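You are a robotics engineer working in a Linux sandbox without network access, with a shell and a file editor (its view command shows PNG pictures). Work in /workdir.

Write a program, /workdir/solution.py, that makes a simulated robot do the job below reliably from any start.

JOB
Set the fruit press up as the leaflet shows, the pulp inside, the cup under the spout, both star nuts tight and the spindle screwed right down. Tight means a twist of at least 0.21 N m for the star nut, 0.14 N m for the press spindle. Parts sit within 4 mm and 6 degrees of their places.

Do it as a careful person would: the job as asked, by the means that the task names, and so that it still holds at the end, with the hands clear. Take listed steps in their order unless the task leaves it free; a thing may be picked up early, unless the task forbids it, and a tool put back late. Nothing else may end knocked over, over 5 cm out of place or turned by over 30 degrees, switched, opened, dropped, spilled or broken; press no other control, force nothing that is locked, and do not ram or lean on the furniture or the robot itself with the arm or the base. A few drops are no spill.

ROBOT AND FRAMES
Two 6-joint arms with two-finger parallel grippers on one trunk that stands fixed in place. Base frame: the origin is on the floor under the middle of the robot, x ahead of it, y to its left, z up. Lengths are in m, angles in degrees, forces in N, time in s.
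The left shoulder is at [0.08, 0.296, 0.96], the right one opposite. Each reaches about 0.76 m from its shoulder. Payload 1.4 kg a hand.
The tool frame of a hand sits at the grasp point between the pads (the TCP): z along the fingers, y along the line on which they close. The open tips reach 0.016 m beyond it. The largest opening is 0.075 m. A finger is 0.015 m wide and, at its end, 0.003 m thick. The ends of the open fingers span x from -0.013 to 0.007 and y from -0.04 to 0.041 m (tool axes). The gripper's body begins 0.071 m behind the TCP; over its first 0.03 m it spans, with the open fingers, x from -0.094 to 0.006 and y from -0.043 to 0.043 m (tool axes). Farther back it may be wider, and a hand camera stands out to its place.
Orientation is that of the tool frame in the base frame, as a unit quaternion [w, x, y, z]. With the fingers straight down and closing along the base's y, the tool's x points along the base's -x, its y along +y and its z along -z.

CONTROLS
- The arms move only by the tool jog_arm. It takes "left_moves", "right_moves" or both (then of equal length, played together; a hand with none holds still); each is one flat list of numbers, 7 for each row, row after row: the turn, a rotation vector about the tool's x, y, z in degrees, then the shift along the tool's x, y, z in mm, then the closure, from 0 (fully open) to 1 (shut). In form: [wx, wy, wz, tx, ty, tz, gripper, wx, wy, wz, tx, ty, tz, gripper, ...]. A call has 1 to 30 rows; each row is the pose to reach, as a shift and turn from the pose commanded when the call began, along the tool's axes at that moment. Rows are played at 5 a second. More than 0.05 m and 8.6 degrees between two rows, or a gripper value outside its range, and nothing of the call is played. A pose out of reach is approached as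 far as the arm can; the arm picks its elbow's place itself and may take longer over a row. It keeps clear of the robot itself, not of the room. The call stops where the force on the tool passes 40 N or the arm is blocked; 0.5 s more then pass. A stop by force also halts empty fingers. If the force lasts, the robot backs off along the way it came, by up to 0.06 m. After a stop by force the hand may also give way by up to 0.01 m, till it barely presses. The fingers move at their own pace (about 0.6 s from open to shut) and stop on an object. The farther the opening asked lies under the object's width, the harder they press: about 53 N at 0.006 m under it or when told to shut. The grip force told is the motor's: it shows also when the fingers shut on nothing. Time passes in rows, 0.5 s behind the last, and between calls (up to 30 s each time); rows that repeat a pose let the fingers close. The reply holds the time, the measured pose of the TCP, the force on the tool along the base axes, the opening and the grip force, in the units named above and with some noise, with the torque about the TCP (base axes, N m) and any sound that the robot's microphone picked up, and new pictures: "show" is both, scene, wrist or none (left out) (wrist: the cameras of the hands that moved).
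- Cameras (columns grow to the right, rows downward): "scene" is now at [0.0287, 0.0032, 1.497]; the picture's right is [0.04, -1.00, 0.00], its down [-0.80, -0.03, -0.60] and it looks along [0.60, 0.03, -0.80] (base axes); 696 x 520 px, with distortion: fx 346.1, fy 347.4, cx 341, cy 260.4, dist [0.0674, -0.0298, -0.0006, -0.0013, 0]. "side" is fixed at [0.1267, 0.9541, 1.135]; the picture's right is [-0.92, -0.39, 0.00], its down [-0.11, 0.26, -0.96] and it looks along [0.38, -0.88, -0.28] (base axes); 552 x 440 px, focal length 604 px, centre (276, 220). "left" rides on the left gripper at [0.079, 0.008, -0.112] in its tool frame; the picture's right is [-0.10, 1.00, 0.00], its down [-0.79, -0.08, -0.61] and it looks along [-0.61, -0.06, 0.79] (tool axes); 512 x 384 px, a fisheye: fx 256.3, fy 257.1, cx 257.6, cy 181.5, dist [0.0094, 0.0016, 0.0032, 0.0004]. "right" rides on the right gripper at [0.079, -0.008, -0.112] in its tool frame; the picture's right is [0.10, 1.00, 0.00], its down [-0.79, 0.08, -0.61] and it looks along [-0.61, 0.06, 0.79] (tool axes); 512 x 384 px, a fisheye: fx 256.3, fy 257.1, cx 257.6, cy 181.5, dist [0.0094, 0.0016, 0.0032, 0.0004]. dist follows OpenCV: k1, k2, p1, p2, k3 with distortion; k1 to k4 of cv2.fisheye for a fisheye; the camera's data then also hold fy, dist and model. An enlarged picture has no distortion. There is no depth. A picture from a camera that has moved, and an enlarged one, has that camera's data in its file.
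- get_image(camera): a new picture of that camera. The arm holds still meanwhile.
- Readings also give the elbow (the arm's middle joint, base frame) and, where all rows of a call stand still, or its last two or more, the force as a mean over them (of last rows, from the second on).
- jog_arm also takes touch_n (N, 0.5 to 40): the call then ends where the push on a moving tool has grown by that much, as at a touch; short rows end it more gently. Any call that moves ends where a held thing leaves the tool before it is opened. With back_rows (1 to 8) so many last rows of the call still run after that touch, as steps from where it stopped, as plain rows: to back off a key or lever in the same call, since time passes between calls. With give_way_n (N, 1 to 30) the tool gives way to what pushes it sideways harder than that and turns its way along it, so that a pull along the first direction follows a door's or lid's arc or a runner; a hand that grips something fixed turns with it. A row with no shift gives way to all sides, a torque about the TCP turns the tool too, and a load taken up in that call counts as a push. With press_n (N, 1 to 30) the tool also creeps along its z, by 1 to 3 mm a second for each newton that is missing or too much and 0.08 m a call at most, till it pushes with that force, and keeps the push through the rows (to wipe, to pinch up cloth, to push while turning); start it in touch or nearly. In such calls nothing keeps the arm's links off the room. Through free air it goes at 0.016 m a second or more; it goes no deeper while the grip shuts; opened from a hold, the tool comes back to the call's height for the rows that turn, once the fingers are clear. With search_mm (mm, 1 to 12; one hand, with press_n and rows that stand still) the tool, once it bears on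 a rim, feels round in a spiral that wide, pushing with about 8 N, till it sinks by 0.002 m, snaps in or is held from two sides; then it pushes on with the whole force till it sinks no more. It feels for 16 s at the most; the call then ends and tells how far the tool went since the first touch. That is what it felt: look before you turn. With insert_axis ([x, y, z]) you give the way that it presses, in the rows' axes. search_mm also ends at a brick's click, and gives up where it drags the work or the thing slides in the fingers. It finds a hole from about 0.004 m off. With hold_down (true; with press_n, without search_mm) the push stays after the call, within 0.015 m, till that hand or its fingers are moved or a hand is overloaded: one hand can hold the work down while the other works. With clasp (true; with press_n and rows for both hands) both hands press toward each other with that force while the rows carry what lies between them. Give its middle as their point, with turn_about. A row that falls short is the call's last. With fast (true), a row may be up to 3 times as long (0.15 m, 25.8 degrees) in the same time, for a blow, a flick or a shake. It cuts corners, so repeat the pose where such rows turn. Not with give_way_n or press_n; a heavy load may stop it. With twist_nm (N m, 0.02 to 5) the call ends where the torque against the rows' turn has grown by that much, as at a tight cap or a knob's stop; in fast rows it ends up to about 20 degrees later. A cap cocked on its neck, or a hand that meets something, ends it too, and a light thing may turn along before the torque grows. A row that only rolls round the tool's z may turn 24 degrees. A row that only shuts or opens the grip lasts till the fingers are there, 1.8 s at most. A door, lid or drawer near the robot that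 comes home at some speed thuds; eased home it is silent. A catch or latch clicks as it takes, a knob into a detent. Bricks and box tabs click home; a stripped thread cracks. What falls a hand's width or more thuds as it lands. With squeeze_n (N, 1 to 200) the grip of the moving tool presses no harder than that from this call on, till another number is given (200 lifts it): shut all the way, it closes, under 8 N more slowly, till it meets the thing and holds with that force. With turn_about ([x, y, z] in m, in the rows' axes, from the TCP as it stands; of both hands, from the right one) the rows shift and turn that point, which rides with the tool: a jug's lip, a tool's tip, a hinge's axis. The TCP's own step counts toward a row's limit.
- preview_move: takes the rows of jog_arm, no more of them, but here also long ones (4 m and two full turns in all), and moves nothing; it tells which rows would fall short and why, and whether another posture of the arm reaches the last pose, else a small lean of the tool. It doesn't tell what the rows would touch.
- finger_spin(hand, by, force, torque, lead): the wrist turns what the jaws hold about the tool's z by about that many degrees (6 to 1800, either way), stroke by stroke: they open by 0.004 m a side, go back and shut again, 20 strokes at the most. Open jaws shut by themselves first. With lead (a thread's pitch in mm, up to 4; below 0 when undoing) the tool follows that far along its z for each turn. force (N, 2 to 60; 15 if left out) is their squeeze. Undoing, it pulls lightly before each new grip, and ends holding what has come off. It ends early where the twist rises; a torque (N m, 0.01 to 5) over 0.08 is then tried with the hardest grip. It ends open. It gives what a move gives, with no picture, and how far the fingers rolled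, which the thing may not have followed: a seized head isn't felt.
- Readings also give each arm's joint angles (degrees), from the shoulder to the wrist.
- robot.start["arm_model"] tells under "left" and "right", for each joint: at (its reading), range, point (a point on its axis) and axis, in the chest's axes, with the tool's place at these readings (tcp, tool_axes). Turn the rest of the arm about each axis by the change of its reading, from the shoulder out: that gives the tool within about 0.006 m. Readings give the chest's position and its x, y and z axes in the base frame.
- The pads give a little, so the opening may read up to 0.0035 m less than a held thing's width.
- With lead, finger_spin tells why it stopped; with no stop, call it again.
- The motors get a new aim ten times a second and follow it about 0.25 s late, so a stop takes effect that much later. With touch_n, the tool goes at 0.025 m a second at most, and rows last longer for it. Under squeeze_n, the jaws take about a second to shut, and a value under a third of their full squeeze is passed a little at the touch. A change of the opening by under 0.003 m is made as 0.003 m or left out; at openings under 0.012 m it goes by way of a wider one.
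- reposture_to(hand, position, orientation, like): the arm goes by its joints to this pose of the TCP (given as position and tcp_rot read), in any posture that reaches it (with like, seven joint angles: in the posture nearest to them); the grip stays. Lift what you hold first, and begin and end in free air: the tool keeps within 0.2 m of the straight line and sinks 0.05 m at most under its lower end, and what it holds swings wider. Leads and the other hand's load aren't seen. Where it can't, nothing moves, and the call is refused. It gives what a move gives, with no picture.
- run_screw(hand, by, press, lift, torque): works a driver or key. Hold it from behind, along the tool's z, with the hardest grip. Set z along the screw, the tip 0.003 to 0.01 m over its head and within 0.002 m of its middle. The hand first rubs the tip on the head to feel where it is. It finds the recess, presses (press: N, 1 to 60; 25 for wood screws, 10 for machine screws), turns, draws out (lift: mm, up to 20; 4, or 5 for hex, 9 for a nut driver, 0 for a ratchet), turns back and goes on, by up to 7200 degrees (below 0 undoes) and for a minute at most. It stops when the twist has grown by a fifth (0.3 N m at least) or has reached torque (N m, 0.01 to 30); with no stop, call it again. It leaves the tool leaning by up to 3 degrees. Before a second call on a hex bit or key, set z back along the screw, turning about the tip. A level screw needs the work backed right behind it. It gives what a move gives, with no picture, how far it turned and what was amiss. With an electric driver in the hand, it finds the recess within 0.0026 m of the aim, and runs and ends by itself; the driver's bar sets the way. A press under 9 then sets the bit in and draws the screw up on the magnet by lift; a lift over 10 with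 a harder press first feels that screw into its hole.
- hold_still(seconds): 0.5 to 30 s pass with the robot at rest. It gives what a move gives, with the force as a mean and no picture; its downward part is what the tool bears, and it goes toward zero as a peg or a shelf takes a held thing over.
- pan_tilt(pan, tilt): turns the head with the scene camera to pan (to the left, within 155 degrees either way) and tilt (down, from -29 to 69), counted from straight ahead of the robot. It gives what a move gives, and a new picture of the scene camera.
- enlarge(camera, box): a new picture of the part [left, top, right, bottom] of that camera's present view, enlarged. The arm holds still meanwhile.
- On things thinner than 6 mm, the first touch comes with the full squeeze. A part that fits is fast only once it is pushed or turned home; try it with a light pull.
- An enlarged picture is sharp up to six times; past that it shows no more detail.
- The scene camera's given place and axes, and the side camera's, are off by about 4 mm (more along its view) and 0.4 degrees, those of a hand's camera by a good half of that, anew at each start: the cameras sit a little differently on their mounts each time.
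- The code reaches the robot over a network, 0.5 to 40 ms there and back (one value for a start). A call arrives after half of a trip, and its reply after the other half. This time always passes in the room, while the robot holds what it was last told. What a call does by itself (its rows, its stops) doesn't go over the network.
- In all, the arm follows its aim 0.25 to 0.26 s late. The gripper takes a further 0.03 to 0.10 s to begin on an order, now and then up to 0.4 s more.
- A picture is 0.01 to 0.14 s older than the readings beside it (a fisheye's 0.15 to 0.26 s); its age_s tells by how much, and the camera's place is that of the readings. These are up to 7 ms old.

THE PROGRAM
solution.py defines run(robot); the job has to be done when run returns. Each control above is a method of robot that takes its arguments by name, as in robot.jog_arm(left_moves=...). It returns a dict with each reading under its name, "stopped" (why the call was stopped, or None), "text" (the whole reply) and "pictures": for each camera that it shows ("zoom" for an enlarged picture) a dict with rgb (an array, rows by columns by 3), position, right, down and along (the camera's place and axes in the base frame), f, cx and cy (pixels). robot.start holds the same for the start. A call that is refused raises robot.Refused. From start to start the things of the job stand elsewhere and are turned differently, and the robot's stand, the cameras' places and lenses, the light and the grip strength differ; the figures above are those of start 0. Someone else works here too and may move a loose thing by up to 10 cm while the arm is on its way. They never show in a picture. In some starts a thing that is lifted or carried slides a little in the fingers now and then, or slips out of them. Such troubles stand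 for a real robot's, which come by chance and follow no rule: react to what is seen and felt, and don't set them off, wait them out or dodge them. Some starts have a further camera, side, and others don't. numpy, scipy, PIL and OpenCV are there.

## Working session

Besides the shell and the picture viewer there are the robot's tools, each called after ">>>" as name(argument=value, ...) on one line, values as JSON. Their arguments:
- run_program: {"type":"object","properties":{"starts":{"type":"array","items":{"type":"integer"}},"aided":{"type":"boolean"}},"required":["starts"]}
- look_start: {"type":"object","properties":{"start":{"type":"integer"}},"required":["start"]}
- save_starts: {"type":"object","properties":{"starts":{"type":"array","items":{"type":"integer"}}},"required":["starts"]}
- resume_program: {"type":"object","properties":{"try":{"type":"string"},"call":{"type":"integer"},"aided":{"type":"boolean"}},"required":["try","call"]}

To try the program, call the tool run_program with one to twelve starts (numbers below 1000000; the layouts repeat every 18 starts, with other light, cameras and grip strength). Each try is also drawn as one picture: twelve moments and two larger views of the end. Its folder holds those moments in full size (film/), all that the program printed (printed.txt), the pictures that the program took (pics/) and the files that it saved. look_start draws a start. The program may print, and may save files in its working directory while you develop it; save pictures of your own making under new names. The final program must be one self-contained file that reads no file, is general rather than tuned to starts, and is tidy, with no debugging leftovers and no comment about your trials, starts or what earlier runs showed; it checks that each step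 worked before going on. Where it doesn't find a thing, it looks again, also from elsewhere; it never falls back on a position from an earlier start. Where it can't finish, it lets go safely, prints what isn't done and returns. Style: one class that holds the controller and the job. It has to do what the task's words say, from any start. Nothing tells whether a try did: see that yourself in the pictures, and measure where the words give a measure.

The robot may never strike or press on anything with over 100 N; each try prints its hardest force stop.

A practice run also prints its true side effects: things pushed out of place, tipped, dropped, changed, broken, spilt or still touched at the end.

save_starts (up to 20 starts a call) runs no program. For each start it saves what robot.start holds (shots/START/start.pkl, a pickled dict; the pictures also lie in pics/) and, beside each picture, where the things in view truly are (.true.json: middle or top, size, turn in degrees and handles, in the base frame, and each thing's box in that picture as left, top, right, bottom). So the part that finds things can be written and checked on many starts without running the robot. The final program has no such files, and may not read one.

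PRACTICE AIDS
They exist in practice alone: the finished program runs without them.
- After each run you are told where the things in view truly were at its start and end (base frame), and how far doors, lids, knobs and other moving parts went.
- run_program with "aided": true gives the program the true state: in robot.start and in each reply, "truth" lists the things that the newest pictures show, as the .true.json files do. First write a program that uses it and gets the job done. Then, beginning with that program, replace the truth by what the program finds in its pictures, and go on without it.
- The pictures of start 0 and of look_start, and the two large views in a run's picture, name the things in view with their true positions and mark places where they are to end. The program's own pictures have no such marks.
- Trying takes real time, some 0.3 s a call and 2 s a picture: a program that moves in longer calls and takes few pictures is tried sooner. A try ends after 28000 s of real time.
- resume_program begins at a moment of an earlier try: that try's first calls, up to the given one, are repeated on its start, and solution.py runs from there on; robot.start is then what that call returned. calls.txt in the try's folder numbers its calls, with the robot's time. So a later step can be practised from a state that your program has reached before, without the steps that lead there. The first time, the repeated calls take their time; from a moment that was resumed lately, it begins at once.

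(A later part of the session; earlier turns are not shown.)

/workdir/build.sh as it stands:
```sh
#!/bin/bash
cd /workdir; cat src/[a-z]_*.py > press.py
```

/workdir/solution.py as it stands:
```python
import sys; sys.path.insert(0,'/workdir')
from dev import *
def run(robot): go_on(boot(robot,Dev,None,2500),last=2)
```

>>> run_program(starts=[52,70,46,68,36,44,66,55], aided=true)

```text
start 52: the program ran to its end; ended at 354 s after 184 calls; force stops 0; side effects: none; picture: runs/043_start52/film.png
truly, at the start (base frame, m): press base middle [0.517, -0.084, 0.838], turned -89.0 degrees; oak stave middle [0.334, 0.232, 0.791], turned -68.0 degrees; oak stave middle [0.347, 0.199, 0.791], turned -68.0 degrees; oak stave middle [0.361, 0.166, 0.791], turned -68.0 degrees; oak stave middle [0.375, 0.132, 0.791], turned -68.0 degrees; oak stave middle [0.388, 0.099, 0.791], turned -68.0 degrees; oak stave middle [0.382, 0.252, 0.791], turned -68.0 degrees; oak stave middle [0.396, 0.219, 0.791], turned -68.0 degrees; oak stave middle [0.409, 0.185, 0.791], turned -68.0 degrees; oak stave middle [0.423, 0.152, 0.791], turned -68.0 degrees; oak stave middle [0.436, 0.119, 0.791], turned -68.0 degrees; strainer dish middle [0.659, -0.494, 0.749], turned -5.0 degrees; apple pulp parcel middle [0.536, 0.096, 0.767], turned 163.0 degrees; top hoop middle [0.604, -0.309, 0.748], turned -101.0 degrees; pressing plate middle [0.459, -0.281, 0.757], turned 8.0 degrees; cross beam middle [0.315, -0.422, 0.752], turned 85.0 degrees
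truly, at the end (base frame, m): press base middle [0.527, -0.146, 0.838], turned -84.0 degrees; oak stave middle [0.334, 0.232, 0.791], turned -68.0 degrees; oak stave middle [0.347, 0.199, 0.791], turned -68.0 degrees; oak stave middle [0.361, 0.166, 0.791], turned -68.0 degrees; oak stave middle [0.375, 0.132, 0.791], turned -68.0 degrees; oak stave middle [0.388, 0.099, 0.791], turned -68.0 degrees; oak stave middle [0.382, 0.252, 0.791], turned -68.0 degrees; oak stave middle [0.396, 0.219, 0.791], turned -68.0 degrees; oak stave middle [0.409, 0.185, 0.791], turned -68.0 degrees; oak stave middle [0.423, 0.152, 0.791], turned -68.0 degrees; oak stave middle [0.436, 0.119, 0.791], turned -68.0 degrees; strainer dish middle [0.556, -0.144, 0.801], turned 6.0 degrees; apple pulp parcel middle [0.559, -0.143, 0.823], turned 109.0 degrees; top hoop middle [0.604, -0.309, 0.748], turned -101.0 degrees; pressing plate middle [0.459, -0.281, 0.757], turned 8.0 degrees; cross beam middle [0.315, -0.422, 0.752], turned 85.0 degrees
Trying again: the strainer slipped out of the fingers.

start 70: the program ran to its end; ended at 311 s after 170 calls; force stops 0; side effects: none; picture: runs/043_start70/film.png
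truly, at the start (base frame, m): press base middle [0.517, -0.084, 0.838], turned -89.0 degrees; oak stave middle [0.334, 0.232, 0.791], turned -68.0 degrees; oak stave middle [0.348, 0.199, 0.791], turned -68.0 degrees; oak stave middle [0.361, 0.166, 0.791], turned -68.0 degrees; oak stave middle [0.375, 0.132, 0.791], turned -68.0 degrees; oak stave middle [0.388, 0.099, 0.791], turned -68.0 degrees; oak stave middle [0.382, 0.252, 0.791], turned -68.0 degrees; oak stave middle [0.396, 0.218, 0.791], turned -68.0 degrees; oak stave middle [0.409, 0.185, 0.791], turned -68.0 degrees; oak stave middle [0.423, 0.152, 0.791], turned -68.0 degrees; oak stave middle [0.436, 0.118, 0.791], turned -68.0 degrees; strainer dish middle [0.659, -0.494, 0.749], turned -5.0 degrees; apple pulp parcel middle [0.536, 0.096, 0.767], turned 163.0 degrees; top hoop middle [0.604, -0.309, 0.748], turned -101.0 degrees; pressing plate middle [0.459, -0.281, 0.757], turned 8.0 degrees; cross beam middle [0.315, -0.422, 0.752], turned 85.0 degrees
truly, at the end (base frame, m): press base middle [0.517, -0.084, 0.838], turned -89.0 degrees; oak stave middle [0.334, 0.232, 0.791], turned -68.0 degrees; oak stave middle [0.348, 0.199, 0.791], turned -68.0 degrees; oak stave middle [0.361, 0.166, 0.791], turned -68.0 degrees; oak stave middle [0.375, 0.132, 0.791], turned -68.0 degrees; oak stave middle [0.388, 0.099, 0.791], turned -68.0 degrees; oak stave middle [0.382, 0.252, 0.791], turned -68.0 degrees; oak stave middle [0.396, 0.218, 0.791], turned -68.0 degrees; oak stave middle [0.409, 0.185, 0.791], turned -68.0 degrees; oak stave middle [0.423, 0.152, 0.791], turned -68.0 degrees; oak stave middle [0.436, 0.118, 0.791], turned -68.0 degrees; strainer dish middle [0.547, -0.083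, 0.801], turned 27.0 degrees; apple pulp parcel middle [0.549, -0.085, 0.823], turned -117.0 degrees; top hoop middle [0.604, -0.309, 0.748], turned -101.0 degrees; pressing plate middle [0.459, -0.281, 0.757], turned 8.0 degrees; cross beam middle [0.315, -0.422, 0.752], turned 85.0 degrees
Trying again: the parcel slipped out of the fingers.

start 46: the program ran to its end; ended at 273 s after 134 calls; force stops 0; side effects: none; picture: runs/043_start46/film.png
truly, at the start (base frame, m): press base middle [0.45, -0.051, 0.838], turned -98.0 degrees; oak stave middle [0.276, 0.262, 0.791], turned -90.0 degrees; oak stave middle [0.276, 0.226, 0.791], turned -90.0 degrees; oak stave middle [0.277, 0.19, 0.791], turned -90.0 degrees; oak stave middle [0.277, 0.154, 0.791], turned -90.0 degrees; oak stave middle [0.277, 0.118, 0.791], turned -90.0 degrees; oak stave middle [0.328, 0.263, 0.791], turned -90.0 degrees; oak stave middle [0.328, 0.227, 0.791], turned -90.0 degrees; oak stave middle [0.329, 0.191, 0.791], turned -90.0 degrees; oak stave middle [0.329, 0.155, 0.791], turned -90.0 degrees; oak stave middle [0.329, 0.119, 0.791], turned -90.0 degrees; strainer dish middle [0.328, -0.385, 0.749], turned -95.0 degrees; apple pulp parcel middle [0.524, 0.145, 0.767], turned -157.0 degrees; top hoop middle [0.493, -0.278, 0.748], turned -101.0 degrees; pressing plate middle [0.328, -0.241, 0.757], turned 88.0 degrees; cross beam middle [0.244, -0.3, 0.752], turned -87.0 degrees
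truly, at the end (base frame, m): press base middle [0.45, -0.051, 0.838], turned -98.0 degrees; oak stave middle [0.276, 0.262, 0.791], turned -90.0 degrees; oak stave middle [0.276, 0.226, 0.791], turned -90.0 degrees; oak stave middle [0.277, 0.19, 0.791], turned -90.0 degrees; oak stave middle [0.277, 0.154, 0.791], turned -90.0 degrees; oak stave middle [0.277, 0.118, 0.791], turned -90.0 degrees; oak stave middle [0.328, 0.263, 0.791], turned -90.0 degrees; oak stave middle [0.328, 0.227, 0.791], turned -90.0 degrees; oak stave middle [0.329, 0.191, 0.791], turned -90.0 degrees; oak stave middle [0.329, 0.155, 0.791], turned -90.0 degrees; oak stave middle [0.329, 0.119, 0.791], turned -90.0 degrees; strainer dish middle [0.479, -0.056, 0.801], turned -46.0 degrees; apple pulp parcel middle [0.48, -0.056, 0.823], turned -151.0 degrees; top hoop middle [0.493, -0.278, 0.748], turned -101.0 degrees; pressing plate middle [0.328, -0.241, 0.757], turned 88.0 degrees; cross beam middle [0.244, -0.3, 0.752], turned -87.0 degrees

start 68: the program ran to its end; ended at 284 s after 136 calls; force stops 0; side effects: none; picture: runs/043_start68/film.png
truly, at the start (base frame, m): press base middle [0.475, -0.1, 0.838], turned -90.0 degrees; oak stave middle [0.373, 0.202, 0.791], turned -91.0 degrees; oak stave middle [0.373, 0.166, 0.791], turned -91.0 degrees; oak stave middle [0.372, 0.13, 0.791], turned -91.0 degrees; oak stave middle [0.372, 0.094, 0.791], turned -91.0 degrees; oak stave middle [0.371, 0.058, 0.791], turned -91.0 degrees; oak stave middle [0.425, 0.201, 0.791], turned -91.0 degrees; oak stave middle [0.425, 0.165, 0.791], turned -91.0 degrees; oak stave middle [0.424, 0.129, 0.791], turned -91.0 degrees; oak stave middle [0.424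, 0.093, 0.791], turned -91.0 degrees; oak stave middle [0.423, 0.057, 0.791], turned -91.0 degrees; strainer dish middle [0.445, -0.526, 0.749], turned 53.0 degrees; apple pulp parcel middle [0.403, 0.298, 0.767], turned -124.0 degrees; top hoop middle [0.582, -0.296, 0.748], turned -86.0 degrees; pressing plate middle [0.434, -0.314, 0.757], turned -82.0 degrees; cross beam middle [0.336, -0.339, 0.752], turned -89.0 degrees
truly, at the end (base frame, m): press base middle [0.475, -0.1, 0.838], turned -90.0 degrees; oak stave middle [0.373, 0.202, 0.791], turned -91.0 degrees; oak stave middle [0.373, 0.166, 0.791], turned -91.0 degrees; oak stave middle [0.372, 0.13, 0.791], turned -91.0 degrees; oak stave middle [0.372, 0.094, 0.791], turned -91.0 degrees; oak stave middle [0.371, 0.058, 0.791], turned -91.0 degrees; oak stave middle [0.425, 0.201, 0.791], turned -91.0 degrees; oak stave middle [0.425, 0.165, 0.791], turned -91.0 degrees; oak stave middle [0.424, 0.129, 0.791], turned -91.0 degrees; oak stave middle [0.424, 0.093, 0.791], turned -91.0 degrees; oak stave middle [0.423, 0.057, 0.791], turned -91.0 degrees; strainer dish middle [0.504, -0.1, 0.801], turned 95.0 degrees; apple pulp parcel middle [0.505, -0.099, 0.823], turned -64.0 degrees; top hoop middle [0.582, -0.296, 0.748], turned -86.0 degrees; pressing plate middle [0.434, -0.314, 0.757], turned -82.0 degrees; cross beam middle [0.336, -0.339, 0.752], turned -89.0 degrees

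start 36: the program ran to its end; ended at 285 s after 143 calls; force stops 0; side effects: none; picture: runs/043_start36/film.png
truly, at the start (base frame, m): press base middle [0.566, 0.052, 0.838], turned 90.0 degrees; oak stave middle [0.458, 0.413, 0.791], turned -107.0 degrees; oak stave middle [0.447, 0.379, 0.791], turned -107.0 degrees; oak stave middle [0.436, 0.344, 0.791], turned -107.0 degrees; oak stave middle [0.425, 0.31, 0.791], turned -107.0 degrees; oak stave middle [0.415, 0.276, 0.791], turned -107.0 degrees; oak stave middle [0.507, 0.398, 0.791], turned -107.0 degrees; oak stave middle [0.496, 0.363, 0.791], turned -107.0 degrees; oak stave middle [0.486, 0.329, 0.791], turned -107.0 degrees; oak stave middle [0.475, 0.294, 0.791], turned -107.0 degrees; oak stave middle [0.464, 0.26, 0.791], turned -107.0 degrees; strainer dish middle [0.505, -0.325, 0.749], turned 101.0 degrees; apple pulp parcel middle [0.682, 0.289, 0.767], turned -139.0 degrees; top hoop middle [0.636, -0.14, 0.748], turned -93.0 degrees; pressing plate middle [0.498, -0.188, 0.757], turned 93.0 degrees; cross beam middle [0.406, -0.149, 0.752], turned -92.0 degrees
truly, at the end (base frame, m): press base middle [0.566, 0.052, 0.838], turned 90.0 degrees; oak stave middle [0.458, 0.413, 0.791], turned -107.0 degrees; oak stave middle [0.447, 0.379, 0.791], turned -107.0 degrees; oak stave middle [0.436, 0.344, 0.791], turned -107.0 degrees; oak stave middle [0.425, 0.31, 0.791], turned -107.0 degrees; oak stave middle [0.415, 0.276, 0.791], turned -107.0 degrees; oak stave middle [0.507, 0.398, 0.791], turned -107.0 degrees; oak stave middle [0.496, 0.363, 0.791], turned -107.0 degrees; oak stave middle [0.486, 0.329, 0.791], turned -107.0 degrees; oak stave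 middle [0.475, 0.294, 0.791], turned -107.0 degrees; oak stave middle [0.464, 0.26, 0.791], turned -107.0 degrees; strainer dish middle [0.535, 0.051, 0.801], turned 159.0 degrees; apple pulp parcel middle [0.536, 0.052, 0.823], turned -139.0 degrees; top hoop middle [0.636, -0.14, 0.748], turned -93.0 degrees; pressing plate middle [0.498, -0.188, 0.757], turned 93.0 degrees; cross beam middle [0.406, -0.149, 0.752], turned -92.0 degrees

start 44: the program ran to its end; ended at 266 s after 135 calls; force stops 0; side effects: none; picture: runs/043_start44/film.png
truly, at the start (base frame, m): press base middle [0.437, 0.013, 0.838], turned -89.0 degrees; oak stave middle [0.332, 0.353, 0.791], turned -95.0 degrees; oak stave middle [0.329, 0.317, 0.791], turned -95.0 degrees; oak stave middle [0.326, 0.281, 0.791], turned -95.0 degrees; oak stave middle [0.323, 0.245, 0.791], turned -95.0 degrees; oak stave middle [0.32, 0.21, 0.791], turned -95.0 degrees; oak stave middle [0.384, 0.349, 0.791], turned -95.0 degrees; oak stave middle [0.381, 0.313, 0.791], turned -95.0 degrees; oak stave middle [0.378, 0.277, 0.791], turned -95.0 degrees; oak stave middle [0.375, 0.241, 0.791], turned -95.0 degrees; oak stave middle [0.372, 0.205, 0.791], turned -95.0 degrees; strainer dish middle [0.43, -0.37, 0.749], turned 176.0 degrees; apple pulp parcel middle [0.616, 0.097, 0.767], turned -79.0 degrees; top hoop middle [0.554, -0.206, 0.748], turned -86.0 degrees; pressing plate middle [0.409, -0.186, 0.757], turned -98.0 degrees; cross beam middle [0.314, -0.262, 0.752], turned -86.0 degrees
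truly, at the end (base frame, m): press base middle [0.437, 0.013, 0.838], turned -89.0 degrees; oak stave middle [0.332, 0.353, 0.791], turned -95.0 degrees; oak stave middle [0.329, 0.317, 0.791], turned -95.0 degrees; oak stave middle [0.326, 0.281, 0.791], turned -95.0 degrees; oak stave middle [0.323, 0.245, 0.791], turned -95.0 degrees; oak stave middle [0.32, 0.21, 0.791], turned -95.0 degrees; oak stave middle [0.384, 0.349, 0.791], turned -95.0 degrees; oak stave middle [0.381, 0.313, 0.791], turned -95.0 degrees; oak stave middle [0.378, 0.277, 0.791], turned -95.0 degrees; oak stave middle [0.375, 0.241, 0.791], turned -95.0 degrees; oak stave middle [0.372, 0.205, 0.791], turned -95.0 degrees; strainer dish middle [0.466, 0.013, 0.801], turned -152.0 degrees; apple pulp parcel middle [0.465, 0.014, 0.823], turned -47.0 degrees; top hoop middle [0.554, -0.206, 0.748], turned -86.0 degrees; pressing plate middle [0.409, -0.186, 0.757], turned -98.0 degrees; cross beam middle [0.314, -0.262, 0.752], turned -86.0 degrees

start 66: the program ran to its end; ended at 273 s after 139 calls; force stops 0; side effects: none; picture: runs/043_start66/film.png
truly, at the start (base frame, m): press base middle [0.428, 0.038, 0.838], turned -89.0 degrees; oak stave middle [0.306, 0.35, 0.791], turned -87.0 degrees; oak stave middle [0.307, 0.314, 0.791], turned -87.0 degrees; oak stave middle [0.309, 0.278, 0.791], turned -87.0 degrees; oak stave middle [0.311, 0.242, 0.791], turned -87.0 degrees; oak stave middle [0.313, 0.206, 0.791], turned -87.0 degrees; oak stave middle [0.358, 0.353, 0.791], turned -87.0 degrees; oak stave middle [0.359, 0.317, 0.791], turned -87.0 degrees; oak stave middle [0.361, 0.281, 0.791], turned -87.0 degrees; oak stave middle [0.363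, 0.245, 0.791], turned -87.0 degrees; oak stave middle [0.365, 0.209, 0.791], turned -87.0 degrees; strainer dish middle [0.357, -0.321, 0.749], turned 106.0 degrees; apple pulp parcel middle [0.459, 0.226, 0.767], turned -105.0 degrees; top hoop middle [0.501, -0.153, 0.748], turned -96.0 degrees; pressing plate middle [0.345, -0.155, 0.757], turned -96.0 degrees; cross beam middle [0.23, -0.214, 0.752], turned 87.0 degrees
truly, at the end (base frame, m): press base middle [0.428, 0.038, 0.838], turned -89.0 degrees; oak stave middle [0.306, 0.35, 0.791], turned -87.0 degrees; oak stave middle [0.307, 0.314, 0.791], turned -87.0 degrees; oak stave middle [0.309, 0.278, 0.791], turned -87.0 degrees; oak stave middle [0.311, 0.242, 0.791], turned -87.0 degrees; oak stave middle [0.313, 0.206, 0.791], turned -87.0 degrees; oak stave middle [0.358, 0.353, 0.791], turned -87.0 degrees; oak stave middle [0.359, 0.317, 0.791], turned -87.0 degrees; oak stave middle [0.361, 0.281, 0.791], turned -87.0 degrees; oak stave middle [0.363, 0.245, 0.791], turned -87.0 degrees; oak stave middle [0.365, 0.209, 0.791], turned -87.0 degrees; strainer dish middle [0.459, 0.038, 0.801], turned 165.0 degrees; apple pulp parcel middle [0.458, 0.038, 0.823], turned 155.0 degrees; top hoop middle [0.501, -0.153, 0.748], turned -96.0 degrees; pressing plate middle [0.345, -0.155, 0.757], turned -96.0 degrees; cross beam middle [0.23, -0.214, 0.752], turned 87.0 degrees

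start 55: the program ran to its end; ended at 236 s after 125 calls; force stops 0; side effects: none; picture: runs/043_start55/film.png
truly, at the start (base frame, m): press base middle [0.461, -0.003, 0.838], turned 179.0 degrees; oak stave middle [0.31, 0.294, 0.791], turned -76.0 degrees; oak stave middle [0.319, 0.259, 0.791], turned -76.0 degrees; oak stave middle [0.328, 0.224, 0.791], turned -76.0 degrees; oak stave middle [0.337, 0.189, 0.791], turned -76.0 degrees; oak stave middle [0.346, 0.154, 0.791], turned -76.0 degrees; oak stave middle [0.361, 0.307, 0.791], turned -76.0 degrees; oak stave middle [0.37, 0.272, 0.791], turned -76.0 degrees; oak stave middle [0.378, 0.237, 0.791], turned -76.0 degrees; oak stave middle [0.387, 0.202, 0.791], turned -76.0 degrees; oak stave middle [0.396, 0.167, 0.791], turned -76.0 degrees; strainer dish middle [0.355, -0.339, 0.749], turned -86.0 degrees; apple pulp parcel middle [0.504, 0.179, 0.767], turned -25.0 degrees; top hoop middle [0.568, -0.262, 0.748], turned -142.0 degrees; pressing plate middle [0.354, -0.217, 0.757], turned -86.0 degrees; cross beam middle [0.246, -0.162, 0.752], turned 89.0 degrees
truly, at the end (base frame, m): press base middle [0.461, -0.003, 0.838], turned 179.0 degrees; oak stave middle [0.31, 0.294, 0.791], turned -76.0 degrees; oak stave middle [0.319, 0.259, 0.791], turned -76.0 degrees; oak stave middle [0.328, 0.224, 0.791], turned -76.0 degrees; oak stave middle [0.337, 0.189, 0.791], turned -76.0 degrees; oak stave middle [0.346, 0.154, 0.791], turned -76.0 degrees; oak stave middle [0.361, 0.307, 0.791], turned -76.0 degrees; oak stave middle [0.37, 0.272, 0.791], turned -76.0 degrees; oak stave middle [0.378, 0.237, 0.791], turned -76.0 degrees; oak stave middle [0.387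, 0.202, 0.791], turned -76.0 degrees; oak stave middle [0.396, 0.167, 0.791], turned -76.0 degrees; strainer dish middle [0.46, -0.033, 0.801], turned -41.0 degrees; apple pulp parcel middle [0.461, -0.034, 0.823], turned -12.0 degrees; top hoop middle [0.568, -0.262, 0.748], turned -142.0 degrees; pressing plate middle [0.354, -0.217, 0.757], turned -86.0 degrees; cross beam middle [0.246, -0.162, 0.752], turned 89.0 degrees
```

```bash
cd /workdir; for r in runs/043_*; do echo "${r: -2} $(grep -E 'measure parcel' $r/log.txt | tail -1 | cut -c12-70) | $(grep -E 'SITS parcel' $r/log.txt | tail -1| cut -c12-110) | $(grep -c 'CHOOSE parcel' $r/log.txt)"; done; awk '/CHOOSE strainer/{p=1} /CHECKPOINT 01/{exit} p' runs/043_start52/log.txt | grep -v -E "fix_aim|settle|held 0|  rest" | cut -c1-170 | head -50
```

```text
36   measure parcel 0.86/0.86 -0.4 0.5 0.0 -0.0 0.1 -0.0 | SITS parcel True -0.6 0.8 -0.8 targetTRUTH parcel 0.0 0.0 -0.5 tilt 0 est 0.1 yaw -41.0 off 3.6 0.8 | 1
44   measure parcel 0.85/0.85 -2.1 0.2 0.0 0.0 0.0 0.0 | SITS parcel True -0.9 0.7 -1.2 targetTRUTH parcel 2.0 -0.1 -0.5 tilt 0 est 0.0 yaw -42.0 off -1.0 2 | 1
46   measure parcel 0.85/0.85 -1.0 -0.5 0.0 0.0 0.0 -0.0 | SITS parcel True -0.9 0.0 -1.0 targetTRUTH parcel -0.4 1.1 -0.5 tilt 0 est 0.0 yaw -37.0 off -3.7 - | 1
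52   measure parcel 0.87/0.87 1.1 1.1 0.0 -0.0 0.1 -0.0 | SITS parcel True -0.1 0.9 -0.5 targetTRUTH parcel -2.1 0.7 -0.5 tilt 0 est 0.0 yaw -13.0 off -2.5 - | 1
55   measure parcel 0.88/0.85 0.3 -0.8 0.0 0.0 0.1 0.0 | SITS parcel True 0.2 0.1 -0.2 targetTRUTH parcel -1.2 0.4 -0.5 tilt 0 est 0.0 yaw 11.0 off 2.2 -0.3 | 1
66   measure parcel 0.86/0.86 -0.3 -1.3 0.0 0.0 0.1 -0.0 | SITS parcel True -0.2 0.1 -0.6 targetTRUTH parcel -0.6 0.3 -0.5 tilt 0 est 0.0 yaw 26.0 off 4.3 -0. | 1
68   measure parcel 0.81/0.81 -0.2 0.7 0.0 0.0 0.1 -0.0 | SITS parcel True -0.1 0.5 -0.9 targetTRUTH parcel 0.1 -1.3 -0.5 tilt 0 est 0.0 yaw -26.0 off -0.3 5 | 1
70   measure parcel 0.83/0.83 1.4 -0.9 0.0 0.0 0.1 -0.0 | SITS parcel True -0.0 -0.7 -0.0 targetTRUTH parcel -2.4 0.9 -0.5 tilt 0 est 0.0 yaw 28.0 off -1.8 1 | 2
[69 160s] CHOOSE strainer -> seat right tilt 49 w 7.5 drop 12.5 via (0, 0, 35) effort 2.3 at 663.3 -494.4
[74 171s]   measure strainer 0.76/0.76 3.6 -1.1 2.2 -0.5 -0.1 0.0
[74 171s]   looked TRUTH strainer 42.1 -51.8 1.7 tilt 0 est 0.5 yaw 10.0 off 7.8 -63.4 1.1
[75 174s]   glide 3.9 -0.1 -30.5 err -0.7 -0.4 0.9 -0.1 0.1 -0.0 F -9.6 2.9 3.5 
[76 175s]   glide 0.7 0.4 -12.5 err -0.5 1.0 -0.2 0.3 0.1 0.2 F -9.9 4.5 3.2 
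[77 177s]   close 1 gap 6.3 47.0
[82 184s]   measure strainer 0.79/0.74 -0.5 2.1 -0.4 -0.3 -0.4 0.5
[82 184s]   measure strainer 0.79/0.74 -0.8 2.3 -0.3 -0.2 -0.4 0.6
[84 184s]   !! stopped in row 8 (right hand): the held thing left the tool; the commanded pose is now the measured one []
PRINT Trying again: the strainer slipped out of the fingers. 
[92 208s]   base scene False share 0.06 moved 0.0 0.0 0.0 -0.0 -0.0 -0.0 | base 0.0 0.0 0.0 -0.0
[93 208s]   base scene True share 0.93 moved -1.1 0.4 0.3 -0.1 0.0 -2.1 | base -0.9 0.7 0.1 -2.1
[95 211s]   base scene True share 0.93 moved -0.1 -0.0 0.1 -0.0 0.0 -0.0 | base 0.0 0.1 0.0 -0.0
[96 211s]   measure strainer 0.02/0.38 -0.1 -0.0 -0.1 0.0 -0.1 0.0
[96 211s]   measure strainer 0.02/0.38 -0.1 -0.0 -0.2 0.0 -0.1 -0.0
[96 211s]   measure strainer 0.02/0.38 -0.2 -0.1 -0.2 0.1 -0.2 0.0
[96 211s]   sight scene strainer False
[97 211s]   measure strainer 0.06/0.20 0.0 -0.8 0.2 0.1 -0.0 -0.0
[97 211s]   measure strainer 0.09/0.18 1.7 -4.3 9.1 1.2 1.1 -0.0
[97 211s]   measure strainer 0.16/0.29 -2.8 16.8 -5.4 2.2 7.4 0.0
[97 211s]   sight scene strainer False
[98 211s]   measure strainer 0.00/0.00 0.0 0.0 0.0 -0.0 -0.0 -0.0
[98 211s]   measure strainer 0.00/0.00 0.0 0.0 0.0 -0.0 -0.0 -0.0
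[98 211s]   measure strainer 0.00/0.00 0.0 0.0 0.0 -0.0 -0.0 -0.0
[98 211s]   sight scene strainer False
[109 225s]   measure strainer 0.93/0.93 1.3 -1.2 -0.8 0.1 0.1 0.0
[109 225s]   sight left strainer True
[109 225s] inspect strainer 597.3 9.0 True 598.1 8.6 737.7
[109 225s] FOUND strainer 598.1 8.6 737.7 lean 0
[109 225s] CHOOSE strainer -> seat right tilt 37 w 7.5 drop 12.5 via (0, 0, 35) effort 2.5 at 598.1 8.6
[116 244s]   measure strainer 0.92/0.92 1.5 2.3 0.7 0.1 -0.1 -0.0
[116 244s]   looked TRUTH strainer 1.7 2.2 -0.5 tilt 0 est 0.2 yaw -3.6 off -2.4 -1.0 1.0
[117 246s]   glide 2.7 1.5 -28.6 err -1.3 -0.7 -1.0 -0.3 0.6 -0.2 F -4.0 -3.3 3.4 
[118 248s]   glide 1.3 0.7 -10.6 err 1.1 1.7 2.9 0.4 -0.1 -0.0 F 0.6 0.4 3.0 
[122 254s]   close 1 gap 6.3 45.0
[129 263s]   measure strainer 0.83/0.78 -0.1 -1.7 0.3 0.4 -0.1 -0.2
[129 263s]   measure strainer 0.82/0.77 -0.5 -1.9 0.5 0.4 -0.1 -0.3
[134 273s]   base right True share 0.64 moved 0.1 0.2 0.1 0.0 -0.0 0.0 | base 0.1 0.0 -0.0 -0.0
[134 273s]   measure strainer 0.79/0.74 -0.2 -0.3 -0.3 0.1 0.2 0.0
[134 273s]   measure strainer 0.77/0.73 -0.4 -0.5 -0.2 0.1 0.2 -0.1
[135 276s]   glide 1.0 1.2 -27.4 err 0.2 -0.5 2.4 0.1 -0.0 -0.2 F 0.7 0.3 3.1 
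[137 277s]   base right True share 0.58 moved -0.0 0.3 0.1 0.0 -0.0 0.0 | base -0.0 0.0 -0.1 0.0
[137 277s]   measure strainer 0.80/0.76 -0.2 -0.0 -0.0 0.0 0.1 -0.0
[137 277s]   measure strainer 0.80/0.76 -0.3 -0.1 0.0 0.0 0.1 -0.0
[143 288s]   glide 0.3 -0.1 -9.4 err 1.0 0.9 0.5 0.0 -0.4 0.0 F 0.3 -1.2 2.9 
[147 292s]   base right True share 0.66 moved -0.0 0.4 0.4 0.0 -0.0 0.0 | base -0.1 0.1 -0.1 0.0
[147 292s]   measure strainer 0.76/0.73 -0.6 -0.0 -0.6 -0.3 -1.0 0.0
[147 292s]   sight right strainer True
[147 292s] SITS strainer True -0.6 -0.0 -0.6 targetTRUTH strainer 1.4 0.6 -0.5 tilt 0 est 0.0 yaw 0.0 off -2.4 -1.1 1.2
```

```bash
cd /workdir; awk '/CHOOSE parcel/{p=1} p' runs/043_start70/log.txt | grep -v -E "fix_aim|settle|  rest" | cut -c1-170 | head -32
```

```text
[96 196s] CHOOSE parcel -> seat right tilt 42 w 59 drop 3 via (0, 0, 35) effort 1.3 at 537.2 94.4
[101 209s]   measure parcel 0.85/0.85 0.7 0.3 0.3 -0.0 0.0 0.0
[101 209s]   looked TRUTH parcel 0.3 0.6 -0.2 tilt 0 est 0.1 yaw 17.0 off -1.8 1.9 0.8
[102 211s]   glide 1.2 -2.1 -14.5 err -1.0 0.3 -0.2 -0.0 0.2 0.1 F -1.3 0.3 2.8 
[103 214s]   glide 1.0 -0.3 -29.6 err 0.6 1.2 0.6 0.1 -0.1 -0.0 F 0.1 -0.4 2.8 
[104 216s]   close 1 gap 58.8 10.0
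[105 216s]   !! stopped in row 7 (right hand): the held thing left the tool; the commanded pose is now the measured one []
PRINT Trying again: the parcel slipped out of the fingers. 
[113 234s]   base scene True share 0.90 moved -0.0 0.2 -0.0 -0.0 -0.0 0.0 | base -0.0 0.2 -0.0 0.0
[115 235s]   base scene True share 0.91 moved -0.0 0.0 -0.0 -0.0 -0.0 0.0 | base -0.0 0.0 -0.0 0.0
[116 235s]   measure parcel 0.81/0.81 1.4 -4.9 0.2 0.0 0.1 0.0
[116 235s]   sight scene parcel True
[117 235s]   measure parcel 0.31/0.32 -0.7 0.9 -1.6 -0.5 -0.4 0.0
[117 235s]   measure parcel 0.39/0.45 -3.1 6.5 -17.9 -8.5 -3.8 0.0
[117 235s]   measure parcel 0.41/0.42 -6.5 1.4 -9.7 2.3 -6.9 0.0
[117 235s]   sight scene parcel False
[118 235s]   measure parcel 0.82/0.82 -1.1 -1.5 -0.1 0.0 0.0 -0.0
[118 235s]   sight scene parcel True
[129 246s]   measure parcel 0.73/0.73 2.4 -2.4 0.5 0.0 0.0 0.0
[129 246s]   sight left parcel True
[129 246s] inspect parcel 535.0 98.1 True 537.5 95.7 739.2
[129 246s] FOUND parcel 537.5 95.7 739.2 lean 0
[129 246s] CHOOSE parcel -> seat left tilt 48 w 59 drop 3 via (0, 0, 35) effort 1.4 at 537.5 95.7
[135 254s]   measure parcel 0.78/0.63 -0.0 -0.4 -0.7 -0.0 -0.0 0.0
[135 254s]   looked TRUTH parcel -3.1 -0.5 -0.7 tilt 0 est 0.0 yaw 16.0 off -1.8 1.7 0.8
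[136 256s]   glide 0.7 -2.3 -13.0 err -0.8 1.0 -1.0 0.0 0.3 0.3 F -0.5 1.4 2.5 
[137 258s]   glide 0.8 -1.0 -28.8 err -0.2 1.1 -0.7 0.1 0.3 0.1 F 1.2 0.6 3.6 
[138 261s]   close 1 gap 59.5 6.6
[146 272s]   measure parcel 0.73/0.70 -0.6 0.1 2.3 0.6 -0.1 0.2
[146 272s]   measure parcel 0.75/0.72 -0.8 -0.1 3.0 -0.6 0.1 -0.2
[146 272s]   held 0.9 0.5 1.2 0.7 1.3 0.7 TRUTH parcel -1.2 0.5 0.0 tilt 21 est 21.2 yaw 14.2 off -1.8 1.7 0.8
[151 283s]   base left True share 0.63 moved 1.6 0.8 1.4 -0.1 0.0 0.0 | base 0.3 -0.2 -0.6 0.0
```

```bash
cd /workdir; ./build.sh; cp press.py solution.py; wc solution.py; python -c "import ast;ast.parse(open('solution.py').read())"; tail -40 solution.py; grep -n "open(\|pickle\|import " solution.py
```

```text
  2146  14636 114422 solution.py
    def fit_cup(self):
        self.persist(self.present_spout)
        self.persist(self.advance, "cup", SEATS["cup"])

    def steps(self):
        def fitting(name, target=None, attempt=self.advance):
            return functools.partial(self.persist, attempt, name, target or SEATS[name])

        return [("finding the parts", functools.partial(self.persist, self.prepare)), ("the strainer", fitting("strainer")),
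                ("the pulp", fitting("parcel", attempt=self.centre)), ("the staves", self.fit_staves), ("the hoop", fitting("hoop")),
                ("the pressing plate", fitting("plate")), ("the cross beam", fitting("beam")),
                ("the first star nut", fitting("nut0", STUDS[0])), ("the second star nut", fitting("nut1", STUDS[1])),
                ("the spindle", self.fit_spindle), ("the cup", self.fit_cup)]

    def let_go(self):
        """Sets down what is held and takes the hands away."""
        self.draw_back()
        if self.held:
            self.held["stops"] = self.spots(self.held["name"])
            self.put_down()
            self.draw_back()

    def run(self):
        steps = self.steps()
        try:
            while steps:
                steps[0][1]()
                steps.pop(0)
        except Exception as trouble:
            print(f"Stopped: {trouble}. Not done: {', '.join(name for name, _ in steps)}.")
        else:
            print("The press is set up.")
        try:
            self.let_go()
        except Exception as trouble:
            print(f"The hands are not clear: {trouble}.")


def run(robot):
    FruitPress(robot).run()
6:import functools
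7:import itertools
8:import math
10:import cv2
11:import numpy as np
12:from scipy.spatial.transform import Rotation
```

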